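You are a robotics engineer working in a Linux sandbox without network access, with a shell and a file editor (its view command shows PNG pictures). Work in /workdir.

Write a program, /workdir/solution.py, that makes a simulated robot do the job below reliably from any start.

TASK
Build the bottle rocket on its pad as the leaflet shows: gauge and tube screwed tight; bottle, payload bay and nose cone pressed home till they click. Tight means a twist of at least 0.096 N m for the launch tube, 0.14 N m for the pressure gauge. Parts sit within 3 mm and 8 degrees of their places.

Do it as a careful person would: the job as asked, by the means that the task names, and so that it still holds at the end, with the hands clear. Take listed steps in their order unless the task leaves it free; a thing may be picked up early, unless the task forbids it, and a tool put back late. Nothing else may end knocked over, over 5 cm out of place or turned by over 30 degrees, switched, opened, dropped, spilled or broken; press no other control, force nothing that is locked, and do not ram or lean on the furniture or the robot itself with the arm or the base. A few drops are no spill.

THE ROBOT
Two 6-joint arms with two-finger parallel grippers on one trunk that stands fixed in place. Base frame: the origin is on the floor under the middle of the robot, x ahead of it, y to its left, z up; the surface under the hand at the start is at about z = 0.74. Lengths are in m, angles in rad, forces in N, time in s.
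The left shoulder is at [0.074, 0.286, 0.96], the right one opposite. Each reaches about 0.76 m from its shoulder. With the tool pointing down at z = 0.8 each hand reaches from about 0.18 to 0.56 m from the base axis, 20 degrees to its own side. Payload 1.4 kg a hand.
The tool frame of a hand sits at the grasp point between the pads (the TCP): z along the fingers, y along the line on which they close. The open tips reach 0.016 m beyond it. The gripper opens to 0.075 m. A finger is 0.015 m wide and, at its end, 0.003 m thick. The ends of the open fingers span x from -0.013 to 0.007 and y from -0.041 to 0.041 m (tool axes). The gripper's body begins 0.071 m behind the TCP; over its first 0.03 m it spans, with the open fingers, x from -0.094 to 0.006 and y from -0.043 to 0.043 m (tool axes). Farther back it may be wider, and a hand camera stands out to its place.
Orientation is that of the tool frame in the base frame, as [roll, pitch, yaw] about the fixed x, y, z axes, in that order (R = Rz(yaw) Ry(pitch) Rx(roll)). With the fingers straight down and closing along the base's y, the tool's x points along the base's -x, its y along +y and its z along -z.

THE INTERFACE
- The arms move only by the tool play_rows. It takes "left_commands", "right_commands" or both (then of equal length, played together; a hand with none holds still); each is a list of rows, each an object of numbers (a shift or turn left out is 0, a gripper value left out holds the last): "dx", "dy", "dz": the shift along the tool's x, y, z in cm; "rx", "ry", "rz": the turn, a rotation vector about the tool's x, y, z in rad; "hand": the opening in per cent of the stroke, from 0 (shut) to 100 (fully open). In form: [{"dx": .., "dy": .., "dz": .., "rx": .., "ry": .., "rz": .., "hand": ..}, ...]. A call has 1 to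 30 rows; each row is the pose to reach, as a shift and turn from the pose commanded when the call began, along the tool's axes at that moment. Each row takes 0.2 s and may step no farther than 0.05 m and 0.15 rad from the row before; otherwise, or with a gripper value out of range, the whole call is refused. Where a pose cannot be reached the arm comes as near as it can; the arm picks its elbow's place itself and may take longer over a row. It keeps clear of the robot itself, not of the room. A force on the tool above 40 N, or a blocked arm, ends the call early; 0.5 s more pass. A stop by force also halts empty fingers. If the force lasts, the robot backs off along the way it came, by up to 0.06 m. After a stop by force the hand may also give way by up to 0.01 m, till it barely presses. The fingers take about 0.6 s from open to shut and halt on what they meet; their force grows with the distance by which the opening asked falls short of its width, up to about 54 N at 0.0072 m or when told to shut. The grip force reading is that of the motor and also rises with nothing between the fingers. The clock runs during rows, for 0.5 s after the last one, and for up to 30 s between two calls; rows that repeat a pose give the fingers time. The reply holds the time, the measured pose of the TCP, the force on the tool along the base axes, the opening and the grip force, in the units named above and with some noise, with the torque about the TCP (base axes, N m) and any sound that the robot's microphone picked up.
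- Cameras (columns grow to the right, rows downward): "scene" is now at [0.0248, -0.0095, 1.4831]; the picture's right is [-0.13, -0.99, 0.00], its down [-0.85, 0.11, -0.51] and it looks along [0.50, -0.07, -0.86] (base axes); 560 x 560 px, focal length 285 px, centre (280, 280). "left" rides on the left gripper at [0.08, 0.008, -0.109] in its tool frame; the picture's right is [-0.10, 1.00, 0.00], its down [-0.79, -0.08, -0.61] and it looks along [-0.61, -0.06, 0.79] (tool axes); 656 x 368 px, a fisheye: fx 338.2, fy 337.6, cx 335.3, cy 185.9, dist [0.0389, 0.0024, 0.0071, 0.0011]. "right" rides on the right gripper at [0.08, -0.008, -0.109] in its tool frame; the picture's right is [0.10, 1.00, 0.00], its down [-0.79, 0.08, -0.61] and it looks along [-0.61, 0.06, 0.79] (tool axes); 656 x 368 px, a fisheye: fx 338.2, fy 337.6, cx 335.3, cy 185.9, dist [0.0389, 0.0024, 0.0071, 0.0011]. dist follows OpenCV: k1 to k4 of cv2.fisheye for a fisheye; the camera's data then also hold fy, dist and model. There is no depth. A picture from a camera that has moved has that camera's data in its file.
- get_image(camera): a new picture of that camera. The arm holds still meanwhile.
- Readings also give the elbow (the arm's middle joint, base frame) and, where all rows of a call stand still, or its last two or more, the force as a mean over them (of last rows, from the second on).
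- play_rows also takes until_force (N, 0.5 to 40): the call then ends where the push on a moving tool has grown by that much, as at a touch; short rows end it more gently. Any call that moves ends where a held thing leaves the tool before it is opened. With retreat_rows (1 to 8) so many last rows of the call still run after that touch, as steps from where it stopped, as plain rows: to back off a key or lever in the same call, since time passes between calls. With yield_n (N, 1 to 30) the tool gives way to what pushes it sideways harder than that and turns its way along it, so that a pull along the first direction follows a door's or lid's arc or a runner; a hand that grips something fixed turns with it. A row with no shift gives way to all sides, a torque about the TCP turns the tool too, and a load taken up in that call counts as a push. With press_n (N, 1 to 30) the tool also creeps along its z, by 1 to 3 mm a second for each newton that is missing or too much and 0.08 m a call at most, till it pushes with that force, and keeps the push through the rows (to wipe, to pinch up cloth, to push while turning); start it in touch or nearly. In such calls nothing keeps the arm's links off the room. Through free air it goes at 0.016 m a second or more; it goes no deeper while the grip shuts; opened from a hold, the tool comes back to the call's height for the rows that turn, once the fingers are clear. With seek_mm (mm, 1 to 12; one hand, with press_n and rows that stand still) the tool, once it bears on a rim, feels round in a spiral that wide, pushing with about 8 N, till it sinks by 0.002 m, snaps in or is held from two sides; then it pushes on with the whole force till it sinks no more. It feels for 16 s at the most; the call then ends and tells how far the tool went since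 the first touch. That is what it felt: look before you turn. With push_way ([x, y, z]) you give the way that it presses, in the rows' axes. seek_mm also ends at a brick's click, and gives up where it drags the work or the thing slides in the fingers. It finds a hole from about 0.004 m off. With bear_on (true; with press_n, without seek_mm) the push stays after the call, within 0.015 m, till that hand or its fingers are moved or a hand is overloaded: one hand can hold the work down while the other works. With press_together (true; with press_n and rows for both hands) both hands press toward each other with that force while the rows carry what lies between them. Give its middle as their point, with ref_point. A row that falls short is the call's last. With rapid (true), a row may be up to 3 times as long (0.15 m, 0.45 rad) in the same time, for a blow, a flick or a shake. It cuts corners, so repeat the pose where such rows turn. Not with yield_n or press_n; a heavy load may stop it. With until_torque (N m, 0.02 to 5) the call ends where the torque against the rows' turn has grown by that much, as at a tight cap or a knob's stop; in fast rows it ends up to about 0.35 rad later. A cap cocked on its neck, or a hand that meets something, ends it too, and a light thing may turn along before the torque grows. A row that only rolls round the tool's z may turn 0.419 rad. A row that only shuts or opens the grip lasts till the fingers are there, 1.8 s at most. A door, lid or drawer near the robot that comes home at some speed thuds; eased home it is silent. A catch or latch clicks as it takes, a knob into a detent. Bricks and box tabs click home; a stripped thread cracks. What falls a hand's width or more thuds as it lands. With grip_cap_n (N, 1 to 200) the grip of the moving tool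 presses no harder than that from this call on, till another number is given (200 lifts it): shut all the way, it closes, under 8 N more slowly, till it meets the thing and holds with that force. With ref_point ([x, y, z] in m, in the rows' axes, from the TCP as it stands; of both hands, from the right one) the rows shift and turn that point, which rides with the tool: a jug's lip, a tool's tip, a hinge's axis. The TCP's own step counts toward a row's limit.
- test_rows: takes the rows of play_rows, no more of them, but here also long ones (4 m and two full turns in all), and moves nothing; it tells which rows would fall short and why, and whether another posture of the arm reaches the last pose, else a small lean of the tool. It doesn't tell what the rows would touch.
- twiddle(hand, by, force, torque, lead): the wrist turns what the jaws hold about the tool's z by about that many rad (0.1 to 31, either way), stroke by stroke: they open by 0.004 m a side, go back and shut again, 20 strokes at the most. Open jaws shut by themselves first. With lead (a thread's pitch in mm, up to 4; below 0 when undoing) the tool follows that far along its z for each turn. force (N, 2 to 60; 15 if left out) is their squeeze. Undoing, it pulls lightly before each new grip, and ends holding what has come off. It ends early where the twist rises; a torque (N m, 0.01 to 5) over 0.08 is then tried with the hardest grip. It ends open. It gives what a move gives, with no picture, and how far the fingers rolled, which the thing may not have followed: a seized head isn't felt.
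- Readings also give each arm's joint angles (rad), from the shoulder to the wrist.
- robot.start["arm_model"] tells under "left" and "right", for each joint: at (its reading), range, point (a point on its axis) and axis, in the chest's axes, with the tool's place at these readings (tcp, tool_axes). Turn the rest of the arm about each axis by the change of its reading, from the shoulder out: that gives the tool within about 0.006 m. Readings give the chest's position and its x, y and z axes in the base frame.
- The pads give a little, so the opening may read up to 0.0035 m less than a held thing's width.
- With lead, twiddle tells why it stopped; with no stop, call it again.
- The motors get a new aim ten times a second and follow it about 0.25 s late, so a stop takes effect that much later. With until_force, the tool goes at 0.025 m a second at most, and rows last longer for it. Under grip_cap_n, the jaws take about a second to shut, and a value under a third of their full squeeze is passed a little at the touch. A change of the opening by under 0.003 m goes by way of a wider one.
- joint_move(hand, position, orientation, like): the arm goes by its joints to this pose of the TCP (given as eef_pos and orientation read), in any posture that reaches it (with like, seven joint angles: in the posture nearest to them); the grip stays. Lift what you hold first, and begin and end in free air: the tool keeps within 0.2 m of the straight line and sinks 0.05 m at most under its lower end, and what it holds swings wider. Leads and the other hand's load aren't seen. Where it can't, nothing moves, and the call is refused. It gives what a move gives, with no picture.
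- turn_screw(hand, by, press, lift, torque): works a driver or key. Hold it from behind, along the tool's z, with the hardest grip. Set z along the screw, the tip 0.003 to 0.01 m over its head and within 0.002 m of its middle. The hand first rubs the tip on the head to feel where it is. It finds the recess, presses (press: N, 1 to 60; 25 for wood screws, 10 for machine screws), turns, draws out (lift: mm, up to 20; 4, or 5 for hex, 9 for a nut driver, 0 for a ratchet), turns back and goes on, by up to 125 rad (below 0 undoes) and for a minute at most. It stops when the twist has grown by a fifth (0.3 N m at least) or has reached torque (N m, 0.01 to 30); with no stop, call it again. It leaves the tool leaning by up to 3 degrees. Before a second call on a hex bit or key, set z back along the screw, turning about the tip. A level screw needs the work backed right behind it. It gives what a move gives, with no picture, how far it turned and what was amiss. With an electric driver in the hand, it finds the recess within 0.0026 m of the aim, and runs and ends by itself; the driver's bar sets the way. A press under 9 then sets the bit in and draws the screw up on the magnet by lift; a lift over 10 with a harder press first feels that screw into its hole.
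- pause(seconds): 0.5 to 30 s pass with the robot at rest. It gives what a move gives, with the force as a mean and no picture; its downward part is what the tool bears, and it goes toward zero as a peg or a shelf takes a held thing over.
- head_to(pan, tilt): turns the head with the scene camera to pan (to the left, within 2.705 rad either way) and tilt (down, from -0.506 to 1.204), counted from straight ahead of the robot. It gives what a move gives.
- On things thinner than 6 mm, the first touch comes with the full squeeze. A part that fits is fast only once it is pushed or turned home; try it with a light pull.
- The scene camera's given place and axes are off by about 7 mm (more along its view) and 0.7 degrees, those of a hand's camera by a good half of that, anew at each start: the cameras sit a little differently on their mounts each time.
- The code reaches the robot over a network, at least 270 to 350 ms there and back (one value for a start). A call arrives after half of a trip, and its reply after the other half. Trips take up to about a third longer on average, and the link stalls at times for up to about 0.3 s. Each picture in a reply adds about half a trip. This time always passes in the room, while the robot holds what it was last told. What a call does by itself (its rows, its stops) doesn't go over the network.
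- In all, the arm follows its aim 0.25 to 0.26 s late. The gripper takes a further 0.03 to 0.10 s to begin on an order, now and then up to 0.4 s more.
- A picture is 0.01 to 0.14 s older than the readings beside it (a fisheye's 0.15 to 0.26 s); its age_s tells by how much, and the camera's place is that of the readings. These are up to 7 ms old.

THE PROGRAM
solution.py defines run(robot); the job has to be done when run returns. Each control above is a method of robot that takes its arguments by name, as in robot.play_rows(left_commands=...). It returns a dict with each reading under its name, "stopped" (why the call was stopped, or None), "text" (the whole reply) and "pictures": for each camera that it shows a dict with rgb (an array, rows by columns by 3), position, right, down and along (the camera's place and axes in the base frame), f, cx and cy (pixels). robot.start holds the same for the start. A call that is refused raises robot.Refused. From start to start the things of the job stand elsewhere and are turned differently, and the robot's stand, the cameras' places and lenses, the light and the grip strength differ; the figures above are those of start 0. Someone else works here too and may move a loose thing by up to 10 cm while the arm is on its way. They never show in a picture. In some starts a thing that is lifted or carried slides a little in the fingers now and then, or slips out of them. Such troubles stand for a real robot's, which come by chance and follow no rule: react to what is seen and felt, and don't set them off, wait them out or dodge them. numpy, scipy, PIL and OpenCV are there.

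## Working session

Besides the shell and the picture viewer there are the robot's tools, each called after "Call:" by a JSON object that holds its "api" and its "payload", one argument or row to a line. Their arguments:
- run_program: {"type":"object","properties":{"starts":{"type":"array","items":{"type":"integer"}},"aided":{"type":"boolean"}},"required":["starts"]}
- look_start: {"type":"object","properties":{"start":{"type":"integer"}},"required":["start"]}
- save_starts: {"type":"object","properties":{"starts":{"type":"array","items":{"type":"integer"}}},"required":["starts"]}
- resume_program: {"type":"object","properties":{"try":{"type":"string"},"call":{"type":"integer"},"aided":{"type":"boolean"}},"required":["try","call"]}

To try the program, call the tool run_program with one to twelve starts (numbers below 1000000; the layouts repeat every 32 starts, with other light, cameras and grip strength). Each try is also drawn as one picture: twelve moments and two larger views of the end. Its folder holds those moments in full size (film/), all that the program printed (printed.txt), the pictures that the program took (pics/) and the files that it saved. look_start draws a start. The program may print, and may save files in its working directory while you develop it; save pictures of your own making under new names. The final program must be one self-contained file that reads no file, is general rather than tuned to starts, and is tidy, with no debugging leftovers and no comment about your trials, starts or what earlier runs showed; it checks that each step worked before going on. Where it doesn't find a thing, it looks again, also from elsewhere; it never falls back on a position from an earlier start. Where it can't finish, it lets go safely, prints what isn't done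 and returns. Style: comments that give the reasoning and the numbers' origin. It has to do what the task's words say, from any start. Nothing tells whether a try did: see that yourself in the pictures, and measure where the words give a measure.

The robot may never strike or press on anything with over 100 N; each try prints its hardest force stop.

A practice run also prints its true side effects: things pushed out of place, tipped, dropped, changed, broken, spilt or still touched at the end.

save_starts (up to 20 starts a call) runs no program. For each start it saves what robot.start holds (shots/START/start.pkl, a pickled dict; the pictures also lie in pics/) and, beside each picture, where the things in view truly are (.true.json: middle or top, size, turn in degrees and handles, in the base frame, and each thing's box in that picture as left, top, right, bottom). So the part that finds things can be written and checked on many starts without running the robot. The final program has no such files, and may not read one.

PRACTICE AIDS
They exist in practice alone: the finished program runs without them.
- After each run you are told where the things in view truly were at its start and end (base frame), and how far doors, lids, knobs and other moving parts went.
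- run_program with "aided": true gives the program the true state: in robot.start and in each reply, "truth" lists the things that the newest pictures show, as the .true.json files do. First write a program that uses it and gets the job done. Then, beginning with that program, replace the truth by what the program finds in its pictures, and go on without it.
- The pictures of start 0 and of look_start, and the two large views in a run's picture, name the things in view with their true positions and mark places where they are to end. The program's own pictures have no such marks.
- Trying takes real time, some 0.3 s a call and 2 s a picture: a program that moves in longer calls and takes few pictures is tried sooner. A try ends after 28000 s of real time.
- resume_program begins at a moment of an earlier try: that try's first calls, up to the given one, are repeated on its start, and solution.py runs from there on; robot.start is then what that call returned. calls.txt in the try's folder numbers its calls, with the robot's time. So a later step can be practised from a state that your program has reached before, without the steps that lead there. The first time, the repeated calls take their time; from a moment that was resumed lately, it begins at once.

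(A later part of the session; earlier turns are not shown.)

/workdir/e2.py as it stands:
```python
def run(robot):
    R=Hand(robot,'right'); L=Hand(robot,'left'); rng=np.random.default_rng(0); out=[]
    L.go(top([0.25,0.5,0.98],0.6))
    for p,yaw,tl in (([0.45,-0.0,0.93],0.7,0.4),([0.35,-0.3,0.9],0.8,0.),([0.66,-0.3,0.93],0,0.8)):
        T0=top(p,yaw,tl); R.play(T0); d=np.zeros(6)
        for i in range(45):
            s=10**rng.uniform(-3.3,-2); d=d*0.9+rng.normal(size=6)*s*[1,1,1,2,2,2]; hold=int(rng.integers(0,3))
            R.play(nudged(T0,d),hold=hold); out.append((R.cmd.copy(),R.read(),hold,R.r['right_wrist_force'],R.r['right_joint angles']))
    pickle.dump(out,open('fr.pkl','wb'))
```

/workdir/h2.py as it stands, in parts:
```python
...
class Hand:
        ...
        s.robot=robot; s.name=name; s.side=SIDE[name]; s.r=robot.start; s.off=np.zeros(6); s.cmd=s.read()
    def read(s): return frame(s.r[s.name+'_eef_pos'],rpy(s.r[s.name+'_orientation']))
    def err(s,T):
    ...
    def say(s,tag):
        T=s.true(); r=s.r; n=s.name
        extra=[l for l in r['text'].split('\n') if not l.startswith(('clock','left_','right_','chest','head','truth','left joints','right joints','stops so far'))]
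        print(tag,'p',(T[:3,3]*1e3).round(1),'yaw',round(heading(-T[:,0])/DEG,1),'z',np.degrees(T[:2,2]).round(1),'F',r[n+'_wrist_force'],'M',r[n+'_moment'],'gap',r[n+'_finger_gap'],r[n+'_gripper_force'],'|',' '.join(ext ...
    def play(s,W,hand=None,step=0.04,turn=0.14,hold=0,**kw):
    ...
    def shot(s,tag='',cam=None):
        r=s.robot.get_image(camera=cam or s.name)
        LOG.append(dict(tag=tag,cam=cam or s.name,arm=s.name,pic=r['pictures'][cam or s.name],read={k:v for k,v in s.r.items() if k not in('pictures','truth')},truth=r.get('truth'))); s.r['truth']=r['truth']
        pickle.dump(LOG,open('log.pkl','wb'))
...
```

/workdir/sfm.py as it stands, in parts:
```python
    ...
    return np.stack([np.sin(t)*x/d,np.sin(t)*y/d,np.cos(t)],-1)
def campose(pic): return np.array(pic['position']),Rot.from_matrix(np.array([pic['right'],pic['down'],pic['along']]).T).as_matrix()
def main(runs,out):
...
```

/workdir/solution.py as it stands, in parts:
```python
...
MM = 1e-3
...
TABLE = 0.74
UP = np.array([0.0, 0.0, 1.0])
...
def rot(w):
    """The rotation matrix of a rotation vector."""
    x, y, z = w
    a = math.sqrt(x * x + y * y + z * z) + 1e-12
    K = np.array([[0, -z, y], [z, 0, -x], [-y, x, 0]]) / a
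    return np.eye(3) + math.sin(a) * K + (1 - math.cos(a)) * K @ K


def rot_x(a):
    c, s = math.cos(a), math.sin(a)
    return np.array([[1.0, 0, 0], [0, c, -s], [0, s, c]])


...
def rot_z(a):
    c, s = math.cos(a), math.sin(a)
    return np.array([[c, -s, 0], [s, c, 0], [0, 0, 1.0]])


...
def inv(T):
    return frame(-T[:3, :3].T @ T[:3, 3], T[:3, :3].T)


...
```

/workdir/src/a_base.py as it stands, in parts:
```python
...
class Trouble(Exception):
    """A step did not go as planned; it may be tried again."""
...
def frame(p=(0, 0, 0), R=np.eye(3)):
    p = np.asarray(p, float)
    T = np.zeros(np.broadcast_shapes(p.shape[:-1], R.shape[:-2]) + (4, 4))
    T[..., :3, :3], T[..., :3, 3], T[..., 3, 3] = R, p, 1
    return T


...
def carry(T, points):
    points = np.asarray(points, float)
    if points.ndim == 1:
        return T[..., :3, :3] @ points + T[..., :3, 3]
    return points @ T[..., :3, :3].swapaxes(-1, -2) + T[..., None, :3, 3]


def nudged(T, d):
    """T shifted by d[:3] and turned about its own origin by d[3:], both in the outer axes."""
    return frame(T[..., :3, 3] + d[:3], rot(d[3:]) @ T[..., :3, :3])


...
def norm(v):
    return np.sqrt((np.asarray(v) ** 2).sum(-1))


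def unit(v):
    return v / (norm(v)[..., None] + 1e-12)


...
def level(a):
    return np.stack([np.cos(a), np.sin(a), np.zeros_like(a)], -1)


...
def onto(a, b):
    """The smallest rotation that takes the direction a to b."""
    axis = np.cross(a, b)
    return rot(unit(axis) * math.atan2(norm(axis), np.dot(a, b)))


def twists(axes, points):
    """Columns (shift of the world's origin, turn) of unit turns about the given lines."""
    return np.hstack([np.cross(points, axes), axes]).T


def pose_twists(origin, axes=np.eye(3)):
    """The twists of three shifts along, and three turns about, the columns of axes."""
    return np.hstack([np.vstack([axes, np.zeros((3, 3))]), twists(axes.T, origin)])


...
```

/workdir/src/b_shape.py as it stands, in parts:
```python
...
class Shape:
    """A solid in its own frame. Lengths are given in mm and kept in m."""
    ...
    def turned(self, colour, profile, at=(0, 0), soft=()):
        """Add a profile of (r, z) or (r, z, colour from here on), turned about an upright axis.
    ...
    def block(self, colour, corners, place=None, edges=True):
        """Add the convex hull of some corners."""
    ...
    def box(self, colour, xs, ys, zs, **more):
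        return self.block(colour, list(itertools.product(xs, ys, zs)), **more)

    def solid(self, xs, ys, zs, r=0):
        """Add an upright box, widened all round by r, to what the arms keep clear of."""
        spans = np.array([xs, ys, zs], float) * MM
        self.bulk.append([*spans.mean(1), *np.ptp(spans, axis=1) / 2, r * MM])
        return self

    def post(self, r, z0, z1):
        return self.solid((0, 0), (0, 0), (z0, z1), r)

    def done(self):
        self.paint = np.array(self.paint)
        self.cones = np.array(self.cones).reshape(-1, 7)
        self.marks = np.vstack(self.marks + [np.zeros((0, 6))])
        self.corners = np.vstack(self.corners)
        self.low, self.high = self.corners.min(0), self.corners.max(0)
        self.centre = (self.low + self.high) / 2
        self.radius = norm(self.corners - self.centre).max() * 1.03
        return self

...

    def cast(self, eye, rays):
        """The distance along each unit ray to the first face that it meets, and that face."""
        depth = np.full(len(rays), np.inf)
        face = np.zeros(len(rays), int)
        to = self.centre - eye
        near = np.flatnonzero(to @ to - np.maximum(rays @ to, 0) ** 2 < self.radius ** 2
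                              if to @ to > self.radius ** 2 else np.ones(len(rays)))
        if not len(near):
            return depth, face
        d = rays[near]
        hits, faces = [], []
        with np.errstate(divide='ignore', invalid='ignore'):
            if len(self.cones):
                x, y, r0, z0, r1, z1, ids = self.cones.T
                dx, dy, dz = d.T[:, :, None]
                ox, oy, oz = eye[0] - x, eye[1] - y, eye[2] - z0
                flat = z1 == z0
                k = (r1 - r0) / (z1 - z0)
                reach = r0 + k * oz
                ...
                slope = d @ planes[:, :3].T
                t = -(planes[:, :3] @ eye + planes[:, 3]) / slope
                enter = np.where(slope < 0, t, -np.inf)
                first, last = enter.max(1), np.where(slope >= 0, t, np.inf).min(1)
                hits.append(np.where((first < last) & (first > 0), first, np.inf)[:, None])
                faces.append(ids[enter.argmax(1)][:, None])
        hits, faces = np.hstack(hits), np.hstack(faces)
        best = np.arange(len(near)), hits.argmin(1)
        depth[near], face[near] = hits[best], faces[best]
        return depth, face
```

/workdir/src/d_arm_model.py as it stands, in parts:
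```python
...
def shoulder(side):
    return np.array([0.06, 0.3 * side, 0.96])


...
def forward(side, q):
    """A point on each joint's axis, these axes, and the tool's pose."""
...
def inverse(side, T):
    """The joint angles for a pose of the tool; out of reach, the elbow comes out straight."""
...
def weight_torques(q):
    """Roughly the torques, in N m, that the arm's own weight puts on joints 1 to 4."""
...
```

View /workdir/v/a.png

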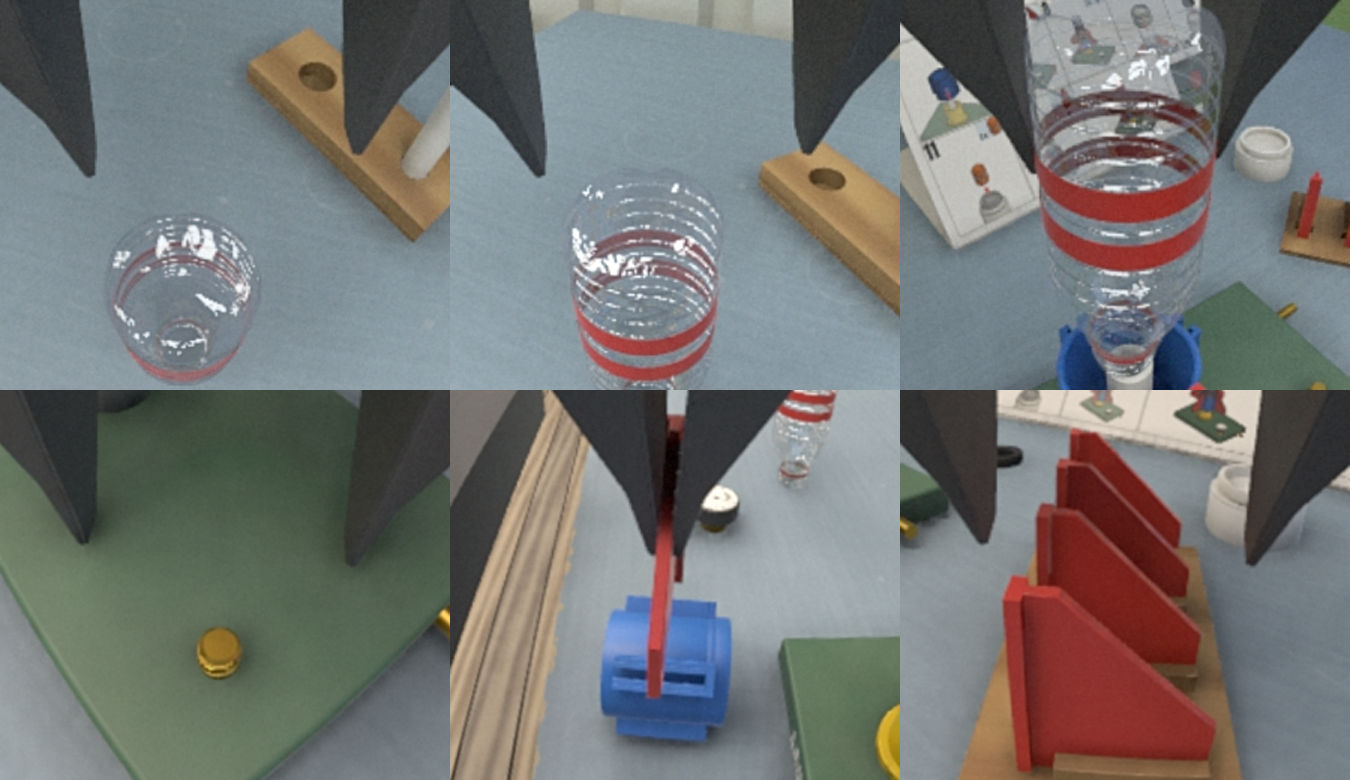

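```bash
cd /workdir; cat > src/c_parts.py <<'E'


# ---------------------------------------------------------------------------
# The things on the table and the robot's own body, as measured from pictures
# ---------------------------------------------------------------------------

# Each part's frame has its origin in the middle of its foot (a fin's: under the back of its
# T-shaped root, x toward the tip). The colour 'any' stands for what is clear or has no one colour.
COLOURS = ['table', 'green', 'red', 'yellow', 'blue', 'orange', 'wood', 'white', 'grey', 'lead',
           'black', 'brass', 'hand', 'any']
ANY = COLOURS.index('any')
PAD_TOP = 22 * MM
SOCKET_PLACE, STUD_PLACE = (-0.028, -0.001, PAD_TOP), (0.0835, -0.0365, PAD_TOP)
RACK_SLOTS = [frame([-0.0255, y, 0.006]) for y in (-0.063, -0.021, 0.021, 0.063)]
STAND_HOLE = frame([-0.05, 0, 0.006])
RAILS = [frame(0.0305 * level(k * TURN / 4) + 0.0115 * UP, rot_z(k * TURN / 4)) for k in range(4)]


def ring(colour, inner, outer, height):
    profile = [(inner, 0), (outer, 0), (outer, height), (inner, height), (inner, 0)]
    return Shape().turned(colour, profile, soft=[4]).post(outer, 0, height)


def can_shape():
    can = Shape().turned('blue', [(19.4, 0), (29.7, 0), (29.7, 63), (27.8, 63), (27.8, 12),
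                                  (19.4, 2), (19.4, 0)], soft=[4, 5])
    for k, s in itertools.product(range(4), (-1, 1)):
        place = frame(R=rot_z(k * TURN / 4))
        can.box('blue', (28.5, 38), (s * 5.6, s * 8), (8, 55.8), place=place)
        can.box('blue', (35.1, 37.99), (s * 2.65, s * 6), (8.01, 55.79), place=place)
    return can.post(30, 0, 63).solid((-38, 38), (-8, 8), (8, 56)).solid((-8, 8), (-38, 38), (8, 56))


def fin_shape():
    blade = [(3, 0), (55.1, 0), (55.1, 21.2), (11.9, 64), (3, 64)]
    fin = Shape().box('red', (0, 4.1), (-5, 5), (0, 64)).solid((0, 4), (-5, 5), (0, 64))
    for x, z in (55, 26), (45, 37), (34, 48), (23, 58), (13, 64):
        fin.solid((0, x), (-2, 2), (0, z))
    return fin.block('red', [(x, y, z) for x, z in blade for y in (-2, 2)])


def rack_shape():
    rack = Shape().box('wood', (-42, 42), (-80.5, 80.5), (0, 5.5))
    for slot, s in itertools.product(RACK_SLOTS, (-1, 1)):
        rack.box('wood', (9, 51), (s * 2.5, s * 7), (-1, 9), place=slot, edges=False)
    return rack.solid((-42, 42), (-81, 81), (0, 15))


def leaflet_shape():
    """A board that leans back on its easel; x runs along it, y away from its reader."""
    sheet = Shape().box('white', (-190, 190), (0, 4), (0, 277), place=frame(R=rot_x(-0.3)))
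    for z in range(0, 270, 45):
        sheet.solid((-190, 190), (0.3 * z, 140), (z, z + 45))
    return sheet


SHAPES = {name: shape.done() for name, shape in dict(
    pad=Shape().box('green', (-113, 113), (-70, 70), (0, 20.5))
    .turned('brass', [(4, 0), (4, 19), (0, 19)], at=(0, 0), soft=[0, 1])
    .solid((-113, 113), (-70, 70), (0, 22)).solid((113, 133), (-30, 30), (0, 16)),
    socket=Shape().turned('grey', [(16.1, -1), (16.1, 20), (11.7, 20), (10.2, 18), (10.2, 2),
                                   (0, 2)], soft=[4]).post(16, 0, 20),
    stud=Shape().turned('brass', [(5, -1), (5, 9), (4, 10), (0, 10)], soft=[1]).post(6, 0, 12),
    rack=rack_shape(),
    stand=Shape().box('wood', (-85.5, 85.5), (-32, 32), (0, 22))
    .solid((-86, 86), (-32, 32), (0, 22)),
    leaflet=leaflet_shape(),
    gauge=Shape().turned('brass', [(0, 0), (11.5, 0), (11.5, 13.2, 'black'), (19.7, 13.2),
                                   (19.7, 28), (18, 28, 'white'), (0, 28)])
    .post(12, 0, 13).post(20, 13, 28),
    tube=ring('white', 6.5, 10, 95),
    seal=ring('black', 10.5, 16.5, 7.4),
    collar=Shape().turned('yellow', [(17.3, 0), (29.1, 0), (29.1, 4.4), (23.9, 4.4), (23.9, 46),
                                     (17.3, 46), (17.3, 0)], soft=[6]).post(29, 0, 5).post(24, 0, 46),
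    can=can_shape(),
    fin=fin_shape(),
    bottle=Shape().turned('any', [(13, 0), (13, 15.3), (15.2, 15.3, 'red'), (15.2, 19.5, 'any'),
                                  (13, 22), (25.5, 60), (26.3, 73.6, 'red'), (26.3, 82.2, 'any'),
                                  (26.3, 91.6, 'red'), (26.3, 99.7, 'any'), (25.5, 132), (18, 139),
                                  (0, 139)]).post(16, 0, 40).post(26, 40, 139),
    bay=Shape().turned('white', [(0, 0), (30.2, 0), (30.2, 24), (26.2, 24), (26.2, 32.6),
                                 (23.3, 32.6), (23.3, 24), (0, 24)]).post(30, 0, 24).post(26, 0, 33),
    ballast=Shape().turned('lead', [(0, 0), (21.25, 0), (21.25, 18), (14.5, 18), (14.5, 12.9),
                                    (0, 12.9)]).post(21.3, 0, 18),
    chute=Shape().turned('orange', [(0, 0), (10.7, 0), (13.6, 2.9), (13.6, 14.9, 'white'),
                                    (13.6, 19.5, 'orange'), (13.6, 31.1), (10.7, 34), (0, 34)])
    .post(14, 0, 34),
    nose=Shape().turned('red', [(0, 0), (29.1, 0), (29.2, 20), (29.6, 35), (28.3, 50), (24.5, 62),
                                (17.7, 75), (11, 84), (5.7, 90.5), (0, 93)])
    .post(29.6, 0, 56).post(24, 0, 72).post(15, 0, 87).post(6, 0, 93),
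).items()}

# A finger's cross-sections from the tip back: z, x of its front and back, y of its inner and
# outer face at the front, y of its outer face at the back; y counts from where the pads meet.
FINGER = np.array([(15.5, 5.5, -1.0, 0.0, 2.6, 2.6),
                   (-13.0, 7.0, -20.0, 0.5, 8.0, 6.0),
                   (-52.0, 6.0, -52.0, 3.0, 25.5, 9.0),
                   (-62.0, 6.0, -85.0, 3.5, 25.5, 14.0)])


def finger_shape(side):
    finger = Shape()
    rings = [[(front, side * inner, z), (front, side * outer, z), (back, side * inner, z),
              (back, side * thin, z)] for z, front, back, inner, outer, thin in FINGER]
    for a, b in zip(rings, rings[1:]):
        finger.block('hand', a + b)
    return finger.done()


FINGERS = {side: finger_shape(side) for side in (-1, 1)}
# The gripper's body with its slides, its motor, and the camera on its stalk, in the tool's frame.
PALM = (Shape().box('any', (-94, 8), (-58, 58), (-101, -61))
        .box('any', (-80, -8), (-36, 36), (-200, -101))
        .box('any', (-10, 66), (-12, 12), (-135, -112)).done())
CAMERA_CASE = Shape().box('any', (62, 100), (-24, 24), (-132, -92)).done()
LINK_RADIUS = 0.05
LINK = Shape().turned('any', [(0, -50), (56, -50), (56, 310), (0, 310)]).done()
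E
sed -i "/\.turned('brass', \[(4, 0), (4, 19), (0, 19)\]/d" src/c_parts.py
cat > src/e_world.py <<'E'


# ---------------------------------------------------------------------------
# What is where: one Kalman filter over the arms' errors, the cameras and the things
# ---------------------------------------------------------------------------

class Filter:
    def __init__(self):
        self.members = []
        self.P = np.zeros((0, 0))

    def enrol(self, member, sigma):
        """Give a member its share of the state, and return where that lies."""
        start = len(self.P)
        self.P = np.pad(self.P, (0, len(sigma)))
        self.P[start:, start:] = np.diag(np.square(sigma))
        self.members.append(member)
        return slice(start, len(self.P))

    def correct(self, step):
        for member in self.members:
            if step[member.at].any():
                member.correct(step[member.at])


class Node:
    """A frame that rides on a parent (None: the room). Its place there is being estimated."""

    def __init__(self, state, parent=None, local=np.eye(4), sigma=np.zeros(6)):
        self.state, self.parent, self.local = state, parent, local
        self.at = state.enrol(self, sigma)

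    def pose(self):
        return self.parent.pose() @ self.local if self.parent else self.local

    def place(self):
        return self.pose()[:3, 3]

    def jacobian(self):
        """The twist of this frame in the room for each unit of the state."""
        if self.parent:
            J, axes = self.parent.jacobian(), self.parent.pose()[:3, :3]
        else:
            J, axes = np.zeros((6, len(self.state.P))), np.eye(3)
        J[:, self.at] += pose_twists(self.place(), axes)
        return J

    def correct(self, step):
        self.local = nudged(self.local, step)

    def blur(self, sigma, pivot=None):
        """Allow that it has shifted, and turned about a pivot, in its parent's axes."""
        M = np.eye(6) if pivot is None else pose_twists(pivot - self.local[:3, 3])
        self.state.P[self.at, self.at] += M * np.square(sigma) @ M.T

    def put(self, parent, local, sigma, pivot=None):
        """Forget where it was."""
        self.parent, self.local = parent, local
        self.state.P[self.at] = self.state.P[:, self.at] = 0
        self.blur(sigma, pivot)


class Thing(Node):
    def __init__(self, state, kind, *where):
        super().__init__(state, *where)
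        self.kind, self.shape = kind, SHAPES[kind]
        self.found = self.parent is not None
        self.built = False      # it has been fitted to the rocket
        self.last_place = None

    def known(self):
        return self.found and (not isinstance(self.parent, Thing) or self.parent.known())

    def rides_on(self, other):
        return self is other or isinstance(self.parent, Node) and (
            self.parent is other or isinstance(self.parent, Thing) and self.parent.rides_on(other))

    def middle(self):
        return carry(self.pose(), self.shape.centre)


class Finger(Node):
    """Seeing the fingers tells how the camera sits on the hand."""

    def __init__(self, arm, side):
        self.state, self.parent, self.side = arm.state, arm, side
        self.kind, self.shape = 'finger', FINGERS[side]

    @property
    def local(self):
        return frame([0, self.side * self.parent.gap / 2, 0])

    def jacobian(self):
        return self.parent.jacobian()


class ArmModel:
    """Where an arm truly is, given its readings.

    The readings are off by an offset in each joint, by the joints' give under the arm's weight,
    by a shift and tilt of the mount, and by a small rest that changes from posture to posture."""

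    TYPICAL = np.r_[np.zeros(6), 0, 0, 0.01, 0.008, np.zeros(4), -0.018, np.zeros(6)]
    DRIFT = six(0.7, 0.7, 0.7, 0.08, 0.08, 0.08)
    SPREAD = np.r_[0.015, 0.015, 0.02, 0.04, 0.04, 0.025, 0.001, 0.0015, 0.006, 0.008,
                   0.004, 0.004, 0.005, 0.004, 0.007, DRIFT]

    def __init__(self, state, name, start):
        self.state, self.name, self.side = state, name, 1 if name == 'left' else -1
        self.errors = self.TYPICAL.copy()
        self.at = state.enrol(self, self.SPREAD)
        self.q = None
        self.read(start)
        self.fingers = [Finger(self, side) for side in (-1, 1)]
        self.camera = Node(state, self, inv(self.reading) @ camera_pose(start['pictures'][name]),
                           six(3.5, 3.5, 4.5, 0.45, 0.45, 0.45))

    def read(self, reply):
        position, angles, self.gap, self.force, self.moment = (
            np.array(reply[f'{self.name}_{key}'])
            for key in ('eef_pos', 'orientation', 'finger_gap', 'wrist_force', 'moment'))
        self.reading = frame(position, Rotation.from_euler('xyz', angles).as_matrix())
        q = inverse(self.side, self.reading)
        if self.q is not None:
            rest = slice(self.at.stop - 6, self.at.stop)
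            keep = math.exp(-norm(q - self.q) / 0.4)
            self.errors[-6:] *= keep
            self.state.P[rest] *= keep
            self.state.P[:, rest] *= keep
            self.state.P[rest, rest] += np.diag(self.DRIFT ** 2 * (1 - keep ** 2))
        self.q = q
        self.correct(0)

    def correct(self, step):
        self.errors += step
        R = rot([*self.errors[13:15], 0])
        self.mount = frame(shoulder(self.side) - R @ shoulder(self.side) + self.errors[10:13], R)
        self.points, self.axes, self.tool = self.chain(self.q)

    def bend(self, q):
        bend = np.zeros_like(q) + self.errors[:6]
        bend[..., 1:5] += self.errors[6:10] * weight_torques(q)
        return bend

    def chain(self, q):
        """As forward(), but what is true when the joints read q."""
        points, axes, tool = forward(self.side, q + self.bend(q))
        return (carry(self.mount, points), axes @ self.mount[:3, :3].T,
                nudged(self.mount @ tool, self.errors[-6:]))

    def solve(self, T):
        """What the joints have to read for the tool to be truly at T."""
        q = inverse(self.side, inv(self.mount) @ nudged(T, -self.errors[-6:]))
        return q - self.bend(q - self.bend(q))

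    def pose(self):
        return self.tool

    def jacobian(self):
        J = np.zeros((6, len(self.state.P)))
        joints = twists(self.axes, self.points)
        J[:, self.at] = np.hstack([joints, joints[:, 1:5] * weight_torques(self.q),
                                   pose_twists(self.points[0])[:, :5],
                                   pose_twists(self.tool[:3, 3])])
        return J

    def bodies(self, camera):
        """What of this arm may hide things from a camera."""
        links = [(LINK, frame(a, onto(UP, b - a))) for a, b in zip(self.points[1:3], self.points[2:4])]
        case = [] if camera is self.camera else [(CAMERA_CASE, self.tool)]
        return ([(shape, T, None) for shape, T in links + case + [(PALM, self.tool)]]
                + [(finger.shape, finger.pose(), finger) for finger in self.fingers])


def camera_pose(picture):
    return frame(picture['position'], Rotation.from_matrix(
        np.array([picture[axis] for axis in ('right', 'down', 'along')]).T).as_matrix())
E
cat > src/f_view.py <<'E'


# ---------------------------------------------------------------------------
# Pictures: colours, templates and edges
# ---------------------------------------------------------------------------

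# A pixel is described by log(red / green), log(blue / green) and log brightness, each less the
# table's, which takes out the light and the camera's colour cast. Each row is one shade of a
# colour: the mean of these three, their standard deviations, and their correlations.
#SHADES


def shade_weights():
    """Each shade's log likelihood, as weights on the products of a pixel's three figures."""
    rows = []
    for _, *figures in SHADES:
        mean, sigma, (ab, ac, bc) = np.reshape(figures, (3, 3))
        C = np.array([[1, ab, ac], [ab, 1, bc], [ac, bc, 1]]) * np.outer(sigma, sigma)
        M = np.c_[np.eye(3), -mean]
        Q = -0.5 * M.T @ np.linalg.inv(C) @ M
        Q[3, 3] -= 0.5 * math.log(np.linalg.det(C))
        rows.append((Q * (2 - np.eye(4)))[np.triu_indices(4)])
    return np.float32(rows)


def cast(bodies, eye, rays):
    """For each ray: the depth, the number of the body, the face and the colour that it meets."""
    depth = np.full(len(rays), 9.0)
    who, face, colour = np.full(len(rays), -1), np.zeros(len(rays), int), np.zeros(len(rays), int)
    for i, (shape, T, _) in enumerate(bodies):
        hit, d, f = shape.cast((eye - T[:3, 3]) @ T[:3, :3], rays, T[:3, :3])
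        nearer = d < depth[hit]
        hit, f = hit[nearer], f[nearer]
        depth[hit], who[hit], face[hit], colour[hit] = d[nearer], i, f, shape.paint[f]
    return depth, who, face, colour


def grid(low, counts, step):
    u, v = np.meshgrid(*(low[k] + step * np.arange(counts[k]) for k in (0, 1)))
    return np.stack([u, v], -1)


class View:
    """One picture, with its lens and the likeness of each pixel to each colour."""

    WEIGHTS = shade_weights()

    def __init__(self, picture, camera):
        self.camera = camera
        self.rgb = cv2.GaussianBlur(np.float32(picture['rgb']), (0, 0), 0.7)
        self.size = np.array(self.rgb.shape[1::-1])
        self.f = np.array([picture['f'], picture.get('fy', picture['f'])])
        self.centre = np.array([picture['cx'], picture['cy']])
        self.bulge = np.r_[1, picture['dist']] if 'dist' in picture else None
        self.likeness = self.brightness = None

    def project(self, X):
        T = self.camera.pose()
        X = (X - T[:3, 3]) @ T[:3, :3]
        r = norm(X[..., :2]) + 1e-12
        a = np.minimum(np.arctan2(r, X[..., 2]), 1.45)
        out = np.tan(a) if self.bulge is None else a * np.polyval(self.bulge[::-1], a * a)
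        return X[..., :2] * (out / r)[..., None] * self.f + self.centre

    def rays(self, uv):
        xy = (uv.reshape(-1, 2) - self.centre) / self.f
        r = norm(xy) + 1e-12
        a = np.arctan(r) if self.bulge is None else r
        for _ in range(0 if self.bulge is None else 5):
            a = r / np.polyval(self.bulge[::-1], a * a)
        return np.c_[xy * (np.sin(a) / r)[:, None], np.cos(a)] @ self.camera.pose()[:3, :3].T

    def cast(self, bodies, uv):
        found = cast(bodies, self.camera.place(), self.rays(uv))
        return [a.reshape(uv.shape[:-1]) for a in found]

    def on_plane(self, uv, z):
        eye, rays = self.camera.place(), self.rays(uv)
        along = (z - eye[2]) / np.minimum(rays[:, 2], -0.02)
        return (eye + rays * along[:, None]).reshape(uv.shape[:-1] + (3,))

    def shows(self, uv, margin=0):
        return ((uv >= margin) & (uv <= self.size - 1 - margin)).all(-1)

    def scale(self, X):
        """Pixels for each metre at X."""
        return self.f[0] / norm(X - self.camera.place())

    def slopes(self, X, ways):
        """How far, in pixels along ways, the points X move for each unit of their twist."""
        moved = self.project(X + 1e-5 * np.r_[np.zeros((1, 3)), np.eye(3)][:, None])
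        D = ((moved[1:] - moved[0]) * ways).sum(-1).T / 1e-5
        return np.hstack([D, np.cross(X, D)])

    def figures(self, bodies, last):
        """Each pixel's three figures, and the table's colour that they were counted from."""
        logs = np.log(self.rgb + 8) @ np.float32([[1, 0, 1 / 3], [-1, -1, 1 / 3], [0, 1, 1 / 3]])
        uv = grid((6, 6), self.size // 12, 12)
        x, y, _ = np.moveaxis(self.on_plane(uv, TABLE), -1, 0)
        bare = logs[uv[..., 1], uv[..., 0]][
            (self.cast(bodies, uv)[1] < 0) & (x > 0.2) & (x < 0.8) & (abs(y) < 0.6)]
        # The table is the commonest greyish blue in sight.
        bare = bare[(norm(bare[:, :2] - [-0.12, 0.1]) < 0.25) & (bare[:, 1] > bare[:, 0] + 0.02)]
        table = np.median(bare, 0) if len(bare) > 40 or last is None and len(bare) else last
        if table is None:
            raise Trouble('the table is not in sight')
        return logs - table, table

    def read_colours(self, bodies, last):
        figures, table = self.figures(bodies, last)
        terms = np.vstack([figures.reshape(-1, 3).T, np.ones((1, self.size.prod()), np.float32)])
        i, j = np.triu_indices(4)
        odds = self.WEIGHTS @ (terms[i] * terms[j])
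        # -2 is the log likelihood of a colour that belongs to nothing here.
        best = np.maximum(odds.max(0), -2)
        self.likeness = np.full((len(COLOURS), self.size.prod()), 0.6, np.float32)
        for c, colour in enumerate(COLOURS[:ANY]):
            own = odds[[name == colour for name, *_ in SHADES]].max(0)
            self.likeness[c] = 1 / (1 + ((best - own) / 3) ** 2)
        self.brightness = math.exp(table[2])
        return table

    def like(self, colour, uv):
        u, v = np.moveaxis(np.clip(np.rint(uv), 0, self.size - 1).astype(int), -1, 0)
        return self.likeness[colour, v * self.size[0] + u]

    def match(self, group, others, reach, detail=26):
        """Slide a drawing of some bodies over the picture, by up to reach pixels.

        Returns a score from -1 (not there) over 0 (can't tell) to 1, the share of the drawing
        that is in sight, the best shift, and that shift's covariance."""
        corners = np.vstack([carry(T, shape.corners) for shape, T, _ in group])
        uv = np.clip(self.project(corners), -0.3 * self.size, 1.3 * self.size)
        step = max(1.0, math.sqrt(np.ptp(uv, axis=0).prod()) / detail, reach / 24)
        n = math.ceil(reach / step)
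        counts = (np.ptp(uv, axis=0) / step).astype(int) + 8 + 2 * n
        uv = grid(uv.min(0) - (n + 3) * step, counts, step)
        inner = slice(n, counts[1] - n), slice(n, counts[0] - n)
        depth, who, _, colour = self.cast(group, uv[inner])
        behind, _, _, backdrop = self.cast(others, uv)
        drawn = (who >= 0) & (colour != ANY)
        if not drawn.any():
            return 0, 0, None, None
        clear = self.shows(uv) & (behind > depth.min())
        seen = drawn & (depth < behind[inner] + 0.002)
        share = (seen & clear[inner]).sum() / drawn.sum()
        if seen.sum() < 8:
            return 0, share, None, None
        usual = self.like(backdrop, uv)

        def slide(values, mask):
            return cv2.matchTemplate(np.float32(values * clear), np.float32(mask), cv2.TM_CCORR)

        gain = sum(slide(self.like(c, uv) - usual, seen & (colour == c))
                   for c in np.unique(colour[seen]))
        count = slide(1, seen)
        # Just outside its outline the picture has to look as it would without the thing.
        near, far = (cv2.dilate(np.uint8(who >= 0), np.ones((k, k))) for k in (3, 7))
        stray = slide(1 - usual, far > near) / (slide(1, far > near) + 4)
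        scores = gain / np.maximum(count, max(0.5 * seen.sum(), 10)) - 0.6 * stray
        shifts = grid((-n * step, -n * step), scores.shape[::-1], step).reshape(-1, 2)
        scores = scores.ravel()
        best = scores.argmax()
        weights = np.exp((scores - scores[best]) / 0.03)
        weights /= weights.sum()
        near_best = weights * (norm(shifts - shifts[best]) < 1.5 * step)
        shift = near_best @ shifts / near_best.sum()
        spread = (shifts - shift).T * weights @ (shifts - shift) + np.eye(2) * (1 + 0.7 * step) ** 2
        return scores[best], count.ravel()[best] / drawn.sum(), shift, spread

    def outlines(self, nodes, bodies):
        """For each node, sample the edges that ought to show: points and tangents in its own
        frame, the colours on either side, and which side is the node's (0: both)."""
        eye, drafts = self.camera.place(), []
        for node in nodes:
            T = node.pose()
            edges = node.shape.edges(carry(inv(T), eye))
            apart = max(1.0, 2.5 / (self.scale(T[:3, 3]) * MM), len(edges) / 700)
            edges = edges[np.arange(0, len(edges), apart).astype(int)]
            X, uv, normal, stretch = self.edge_places(T, edges)
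            keep = self.shows(uv, 6) & (stretch > 0.35)
            drafts.append((edges[keep], norm(X - eye)[keep],
                           uv[keep, None] + normal[keep, None] * np.c_[[-2.2, -0.5, 0.5, 2.2]]))
        hits = self.cast(bodies, np.vstack([draft[2] for draft in drafts]))
        ends = np.cumsum([len(draft[0]) for draft in drafts])[:-1]
        samples = {}
        for node, (edges, distance, _), depth, who, face, colour in zip(
                nodes, drafts, *(np.split(a, ends) for a in hits)):
            own = who[:, 1:3] == [owner for _, _, owner in bodies].index(node)
            beyond = depth[:, 1:3] - distance[:, None]
            slop = 1 / self.scale(node.place())
            in_sight = ((beyond > np.where(own, -0.01, -0.002) - 3 * slop).all(1)
                        & (own & (beyond < 0.005 + 3 * slop)).any(1))
            face = 1000 * who + face
            crease = (face[:, 1] != face[:, 2]) | (abs(beyond[:, 0] - beyond[:, 1]) > 0.008)
            alone = (face[:, 0] == face[:, 1]) & (face[:, 2] == face[:, 3])
            contrast = ((colour[:, 1] != colour[:, 2]) & (colour[:, 0] == colour[:, 1])
                        & (colour[:, 2] == colour[:, 3]))
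            painted = (own & (colour[:, 1:3] != ANY)).any(1)
            keep = in_sight & painted & (contrast | crease & alone & (node.kind != 'finger'))
            samples[node] = edges[keep], colour[keep, 1:3], (own[:, 0] * 1.0 - own[:, 1])[keep]
        return samples

    def edge_places(self, T, edges):
        X = carry(T, edges[:, :3])
        uv = self.project(X)
        along = self.project(X + edges[:, 3:] @ T[:3, :3].T * 1e-4) - uv
        return X, uv, unit(along)[:, ::-1] * [1, -1], norm(along) / (1e-4 * self.scale(X))

    def find_edges(self, uv, normal, colours, reach):
        """How far along each normal the edge is found, and how well it shows (0 to 1)."""
        pitch = 0.5 if reach < 4 else 1.0
        n = round(1 / pitch)
        s = np.arange(-reach - 4, reach + 4.01, pitch)
        line = uv[:, None] + s[:, None] * normal[:, None]
        aside = normal[:, None, ::-1] * [1, -1]
        rgb = sum(cv2.remap(self.rgb, np.float32(line + k * aside), None, cv2.INTER_LINEAR,
                            borderMode=cv2.BORDER_REPLICATE) for k in (-1, 0, 1)) / 3
        lead = self.like(colours[:, :1], line) - self.like(colours[:, 1:], line)

        def at(values, pixels):
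            """The values that many pixels on from each place within reach."""
            start = round((4 + pixels) * n)
            return values[:, start:start + len(s) - 8 * n]

        d = pitch
        before, here, after = (norm(at(rgb, k + d) - at(rgb, k - d)) / (2 * d * self.brightness)
                               for k in (-d, 0, d))
        change = sum(at(lead, -k) - at(lead, k) for k in (1, 2, 3)) / 3
        s = s[4 * n:-4 * n]
        contrast = colours[:, :1] != colours[:, 1:]
        quality = here / (here + 0.04) * np.where(contrast, np.clip(0.35 + 0.5 * change, 0.05, 1), 0.6)
        quality *= (here > before) & (here >= after) & (here > 0.015)
        best = np.arange(len(uv)), (quality * np.exp(-(s / reach) ** 2)).argmax(1)
        before, here, after = before[best], here[best], after[best]
        peak = np.clip(0.5 * (before - after) / (before - 2 * here + after - 1e-9), -0.5, 0.5)
        return s[best[1]] + pitch * peak, quality[best]
E
python3 - <<'E'
s=open('/workdir/src/b_shape.py').read()
a=s.index('    def cast(self')
b=s.index('        hits, faces = [], []')
s=s[:a]+'''    def cast(self, eye, rays, R):
        """Which unit rays may meet this shape, how far along they do, and on which face.

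        eye is in the shape's frame, the rays are in axes in which the shape is turned by R."""
        to = self.centre - eye
        gap = to @ to - self.radius ** 2
        near = np.flatnonzero(rays @ (R @ to) > (math.sqrt(gap) if gap > 0 else -9))
        if not len(near):
            return near, np.zeros(0), near
        d = rays[near] @ R
'''+s[b:]
s=s.replace('''        depth[near], face[near] = hits[best], faces[best]
        return depth, face''','''        return near, hits[best], faces[best]''')
s=s.replace("        self.corners = np.vstack(self.corners)\n","        self.corners = np.vstack(self.corners)\n        self.bulk = np.array(self.bulk).reshape(-1, 7)\n")
open('/workdir/src/b_shape.py','w').write(s)
E
```

```text
(no output)
```

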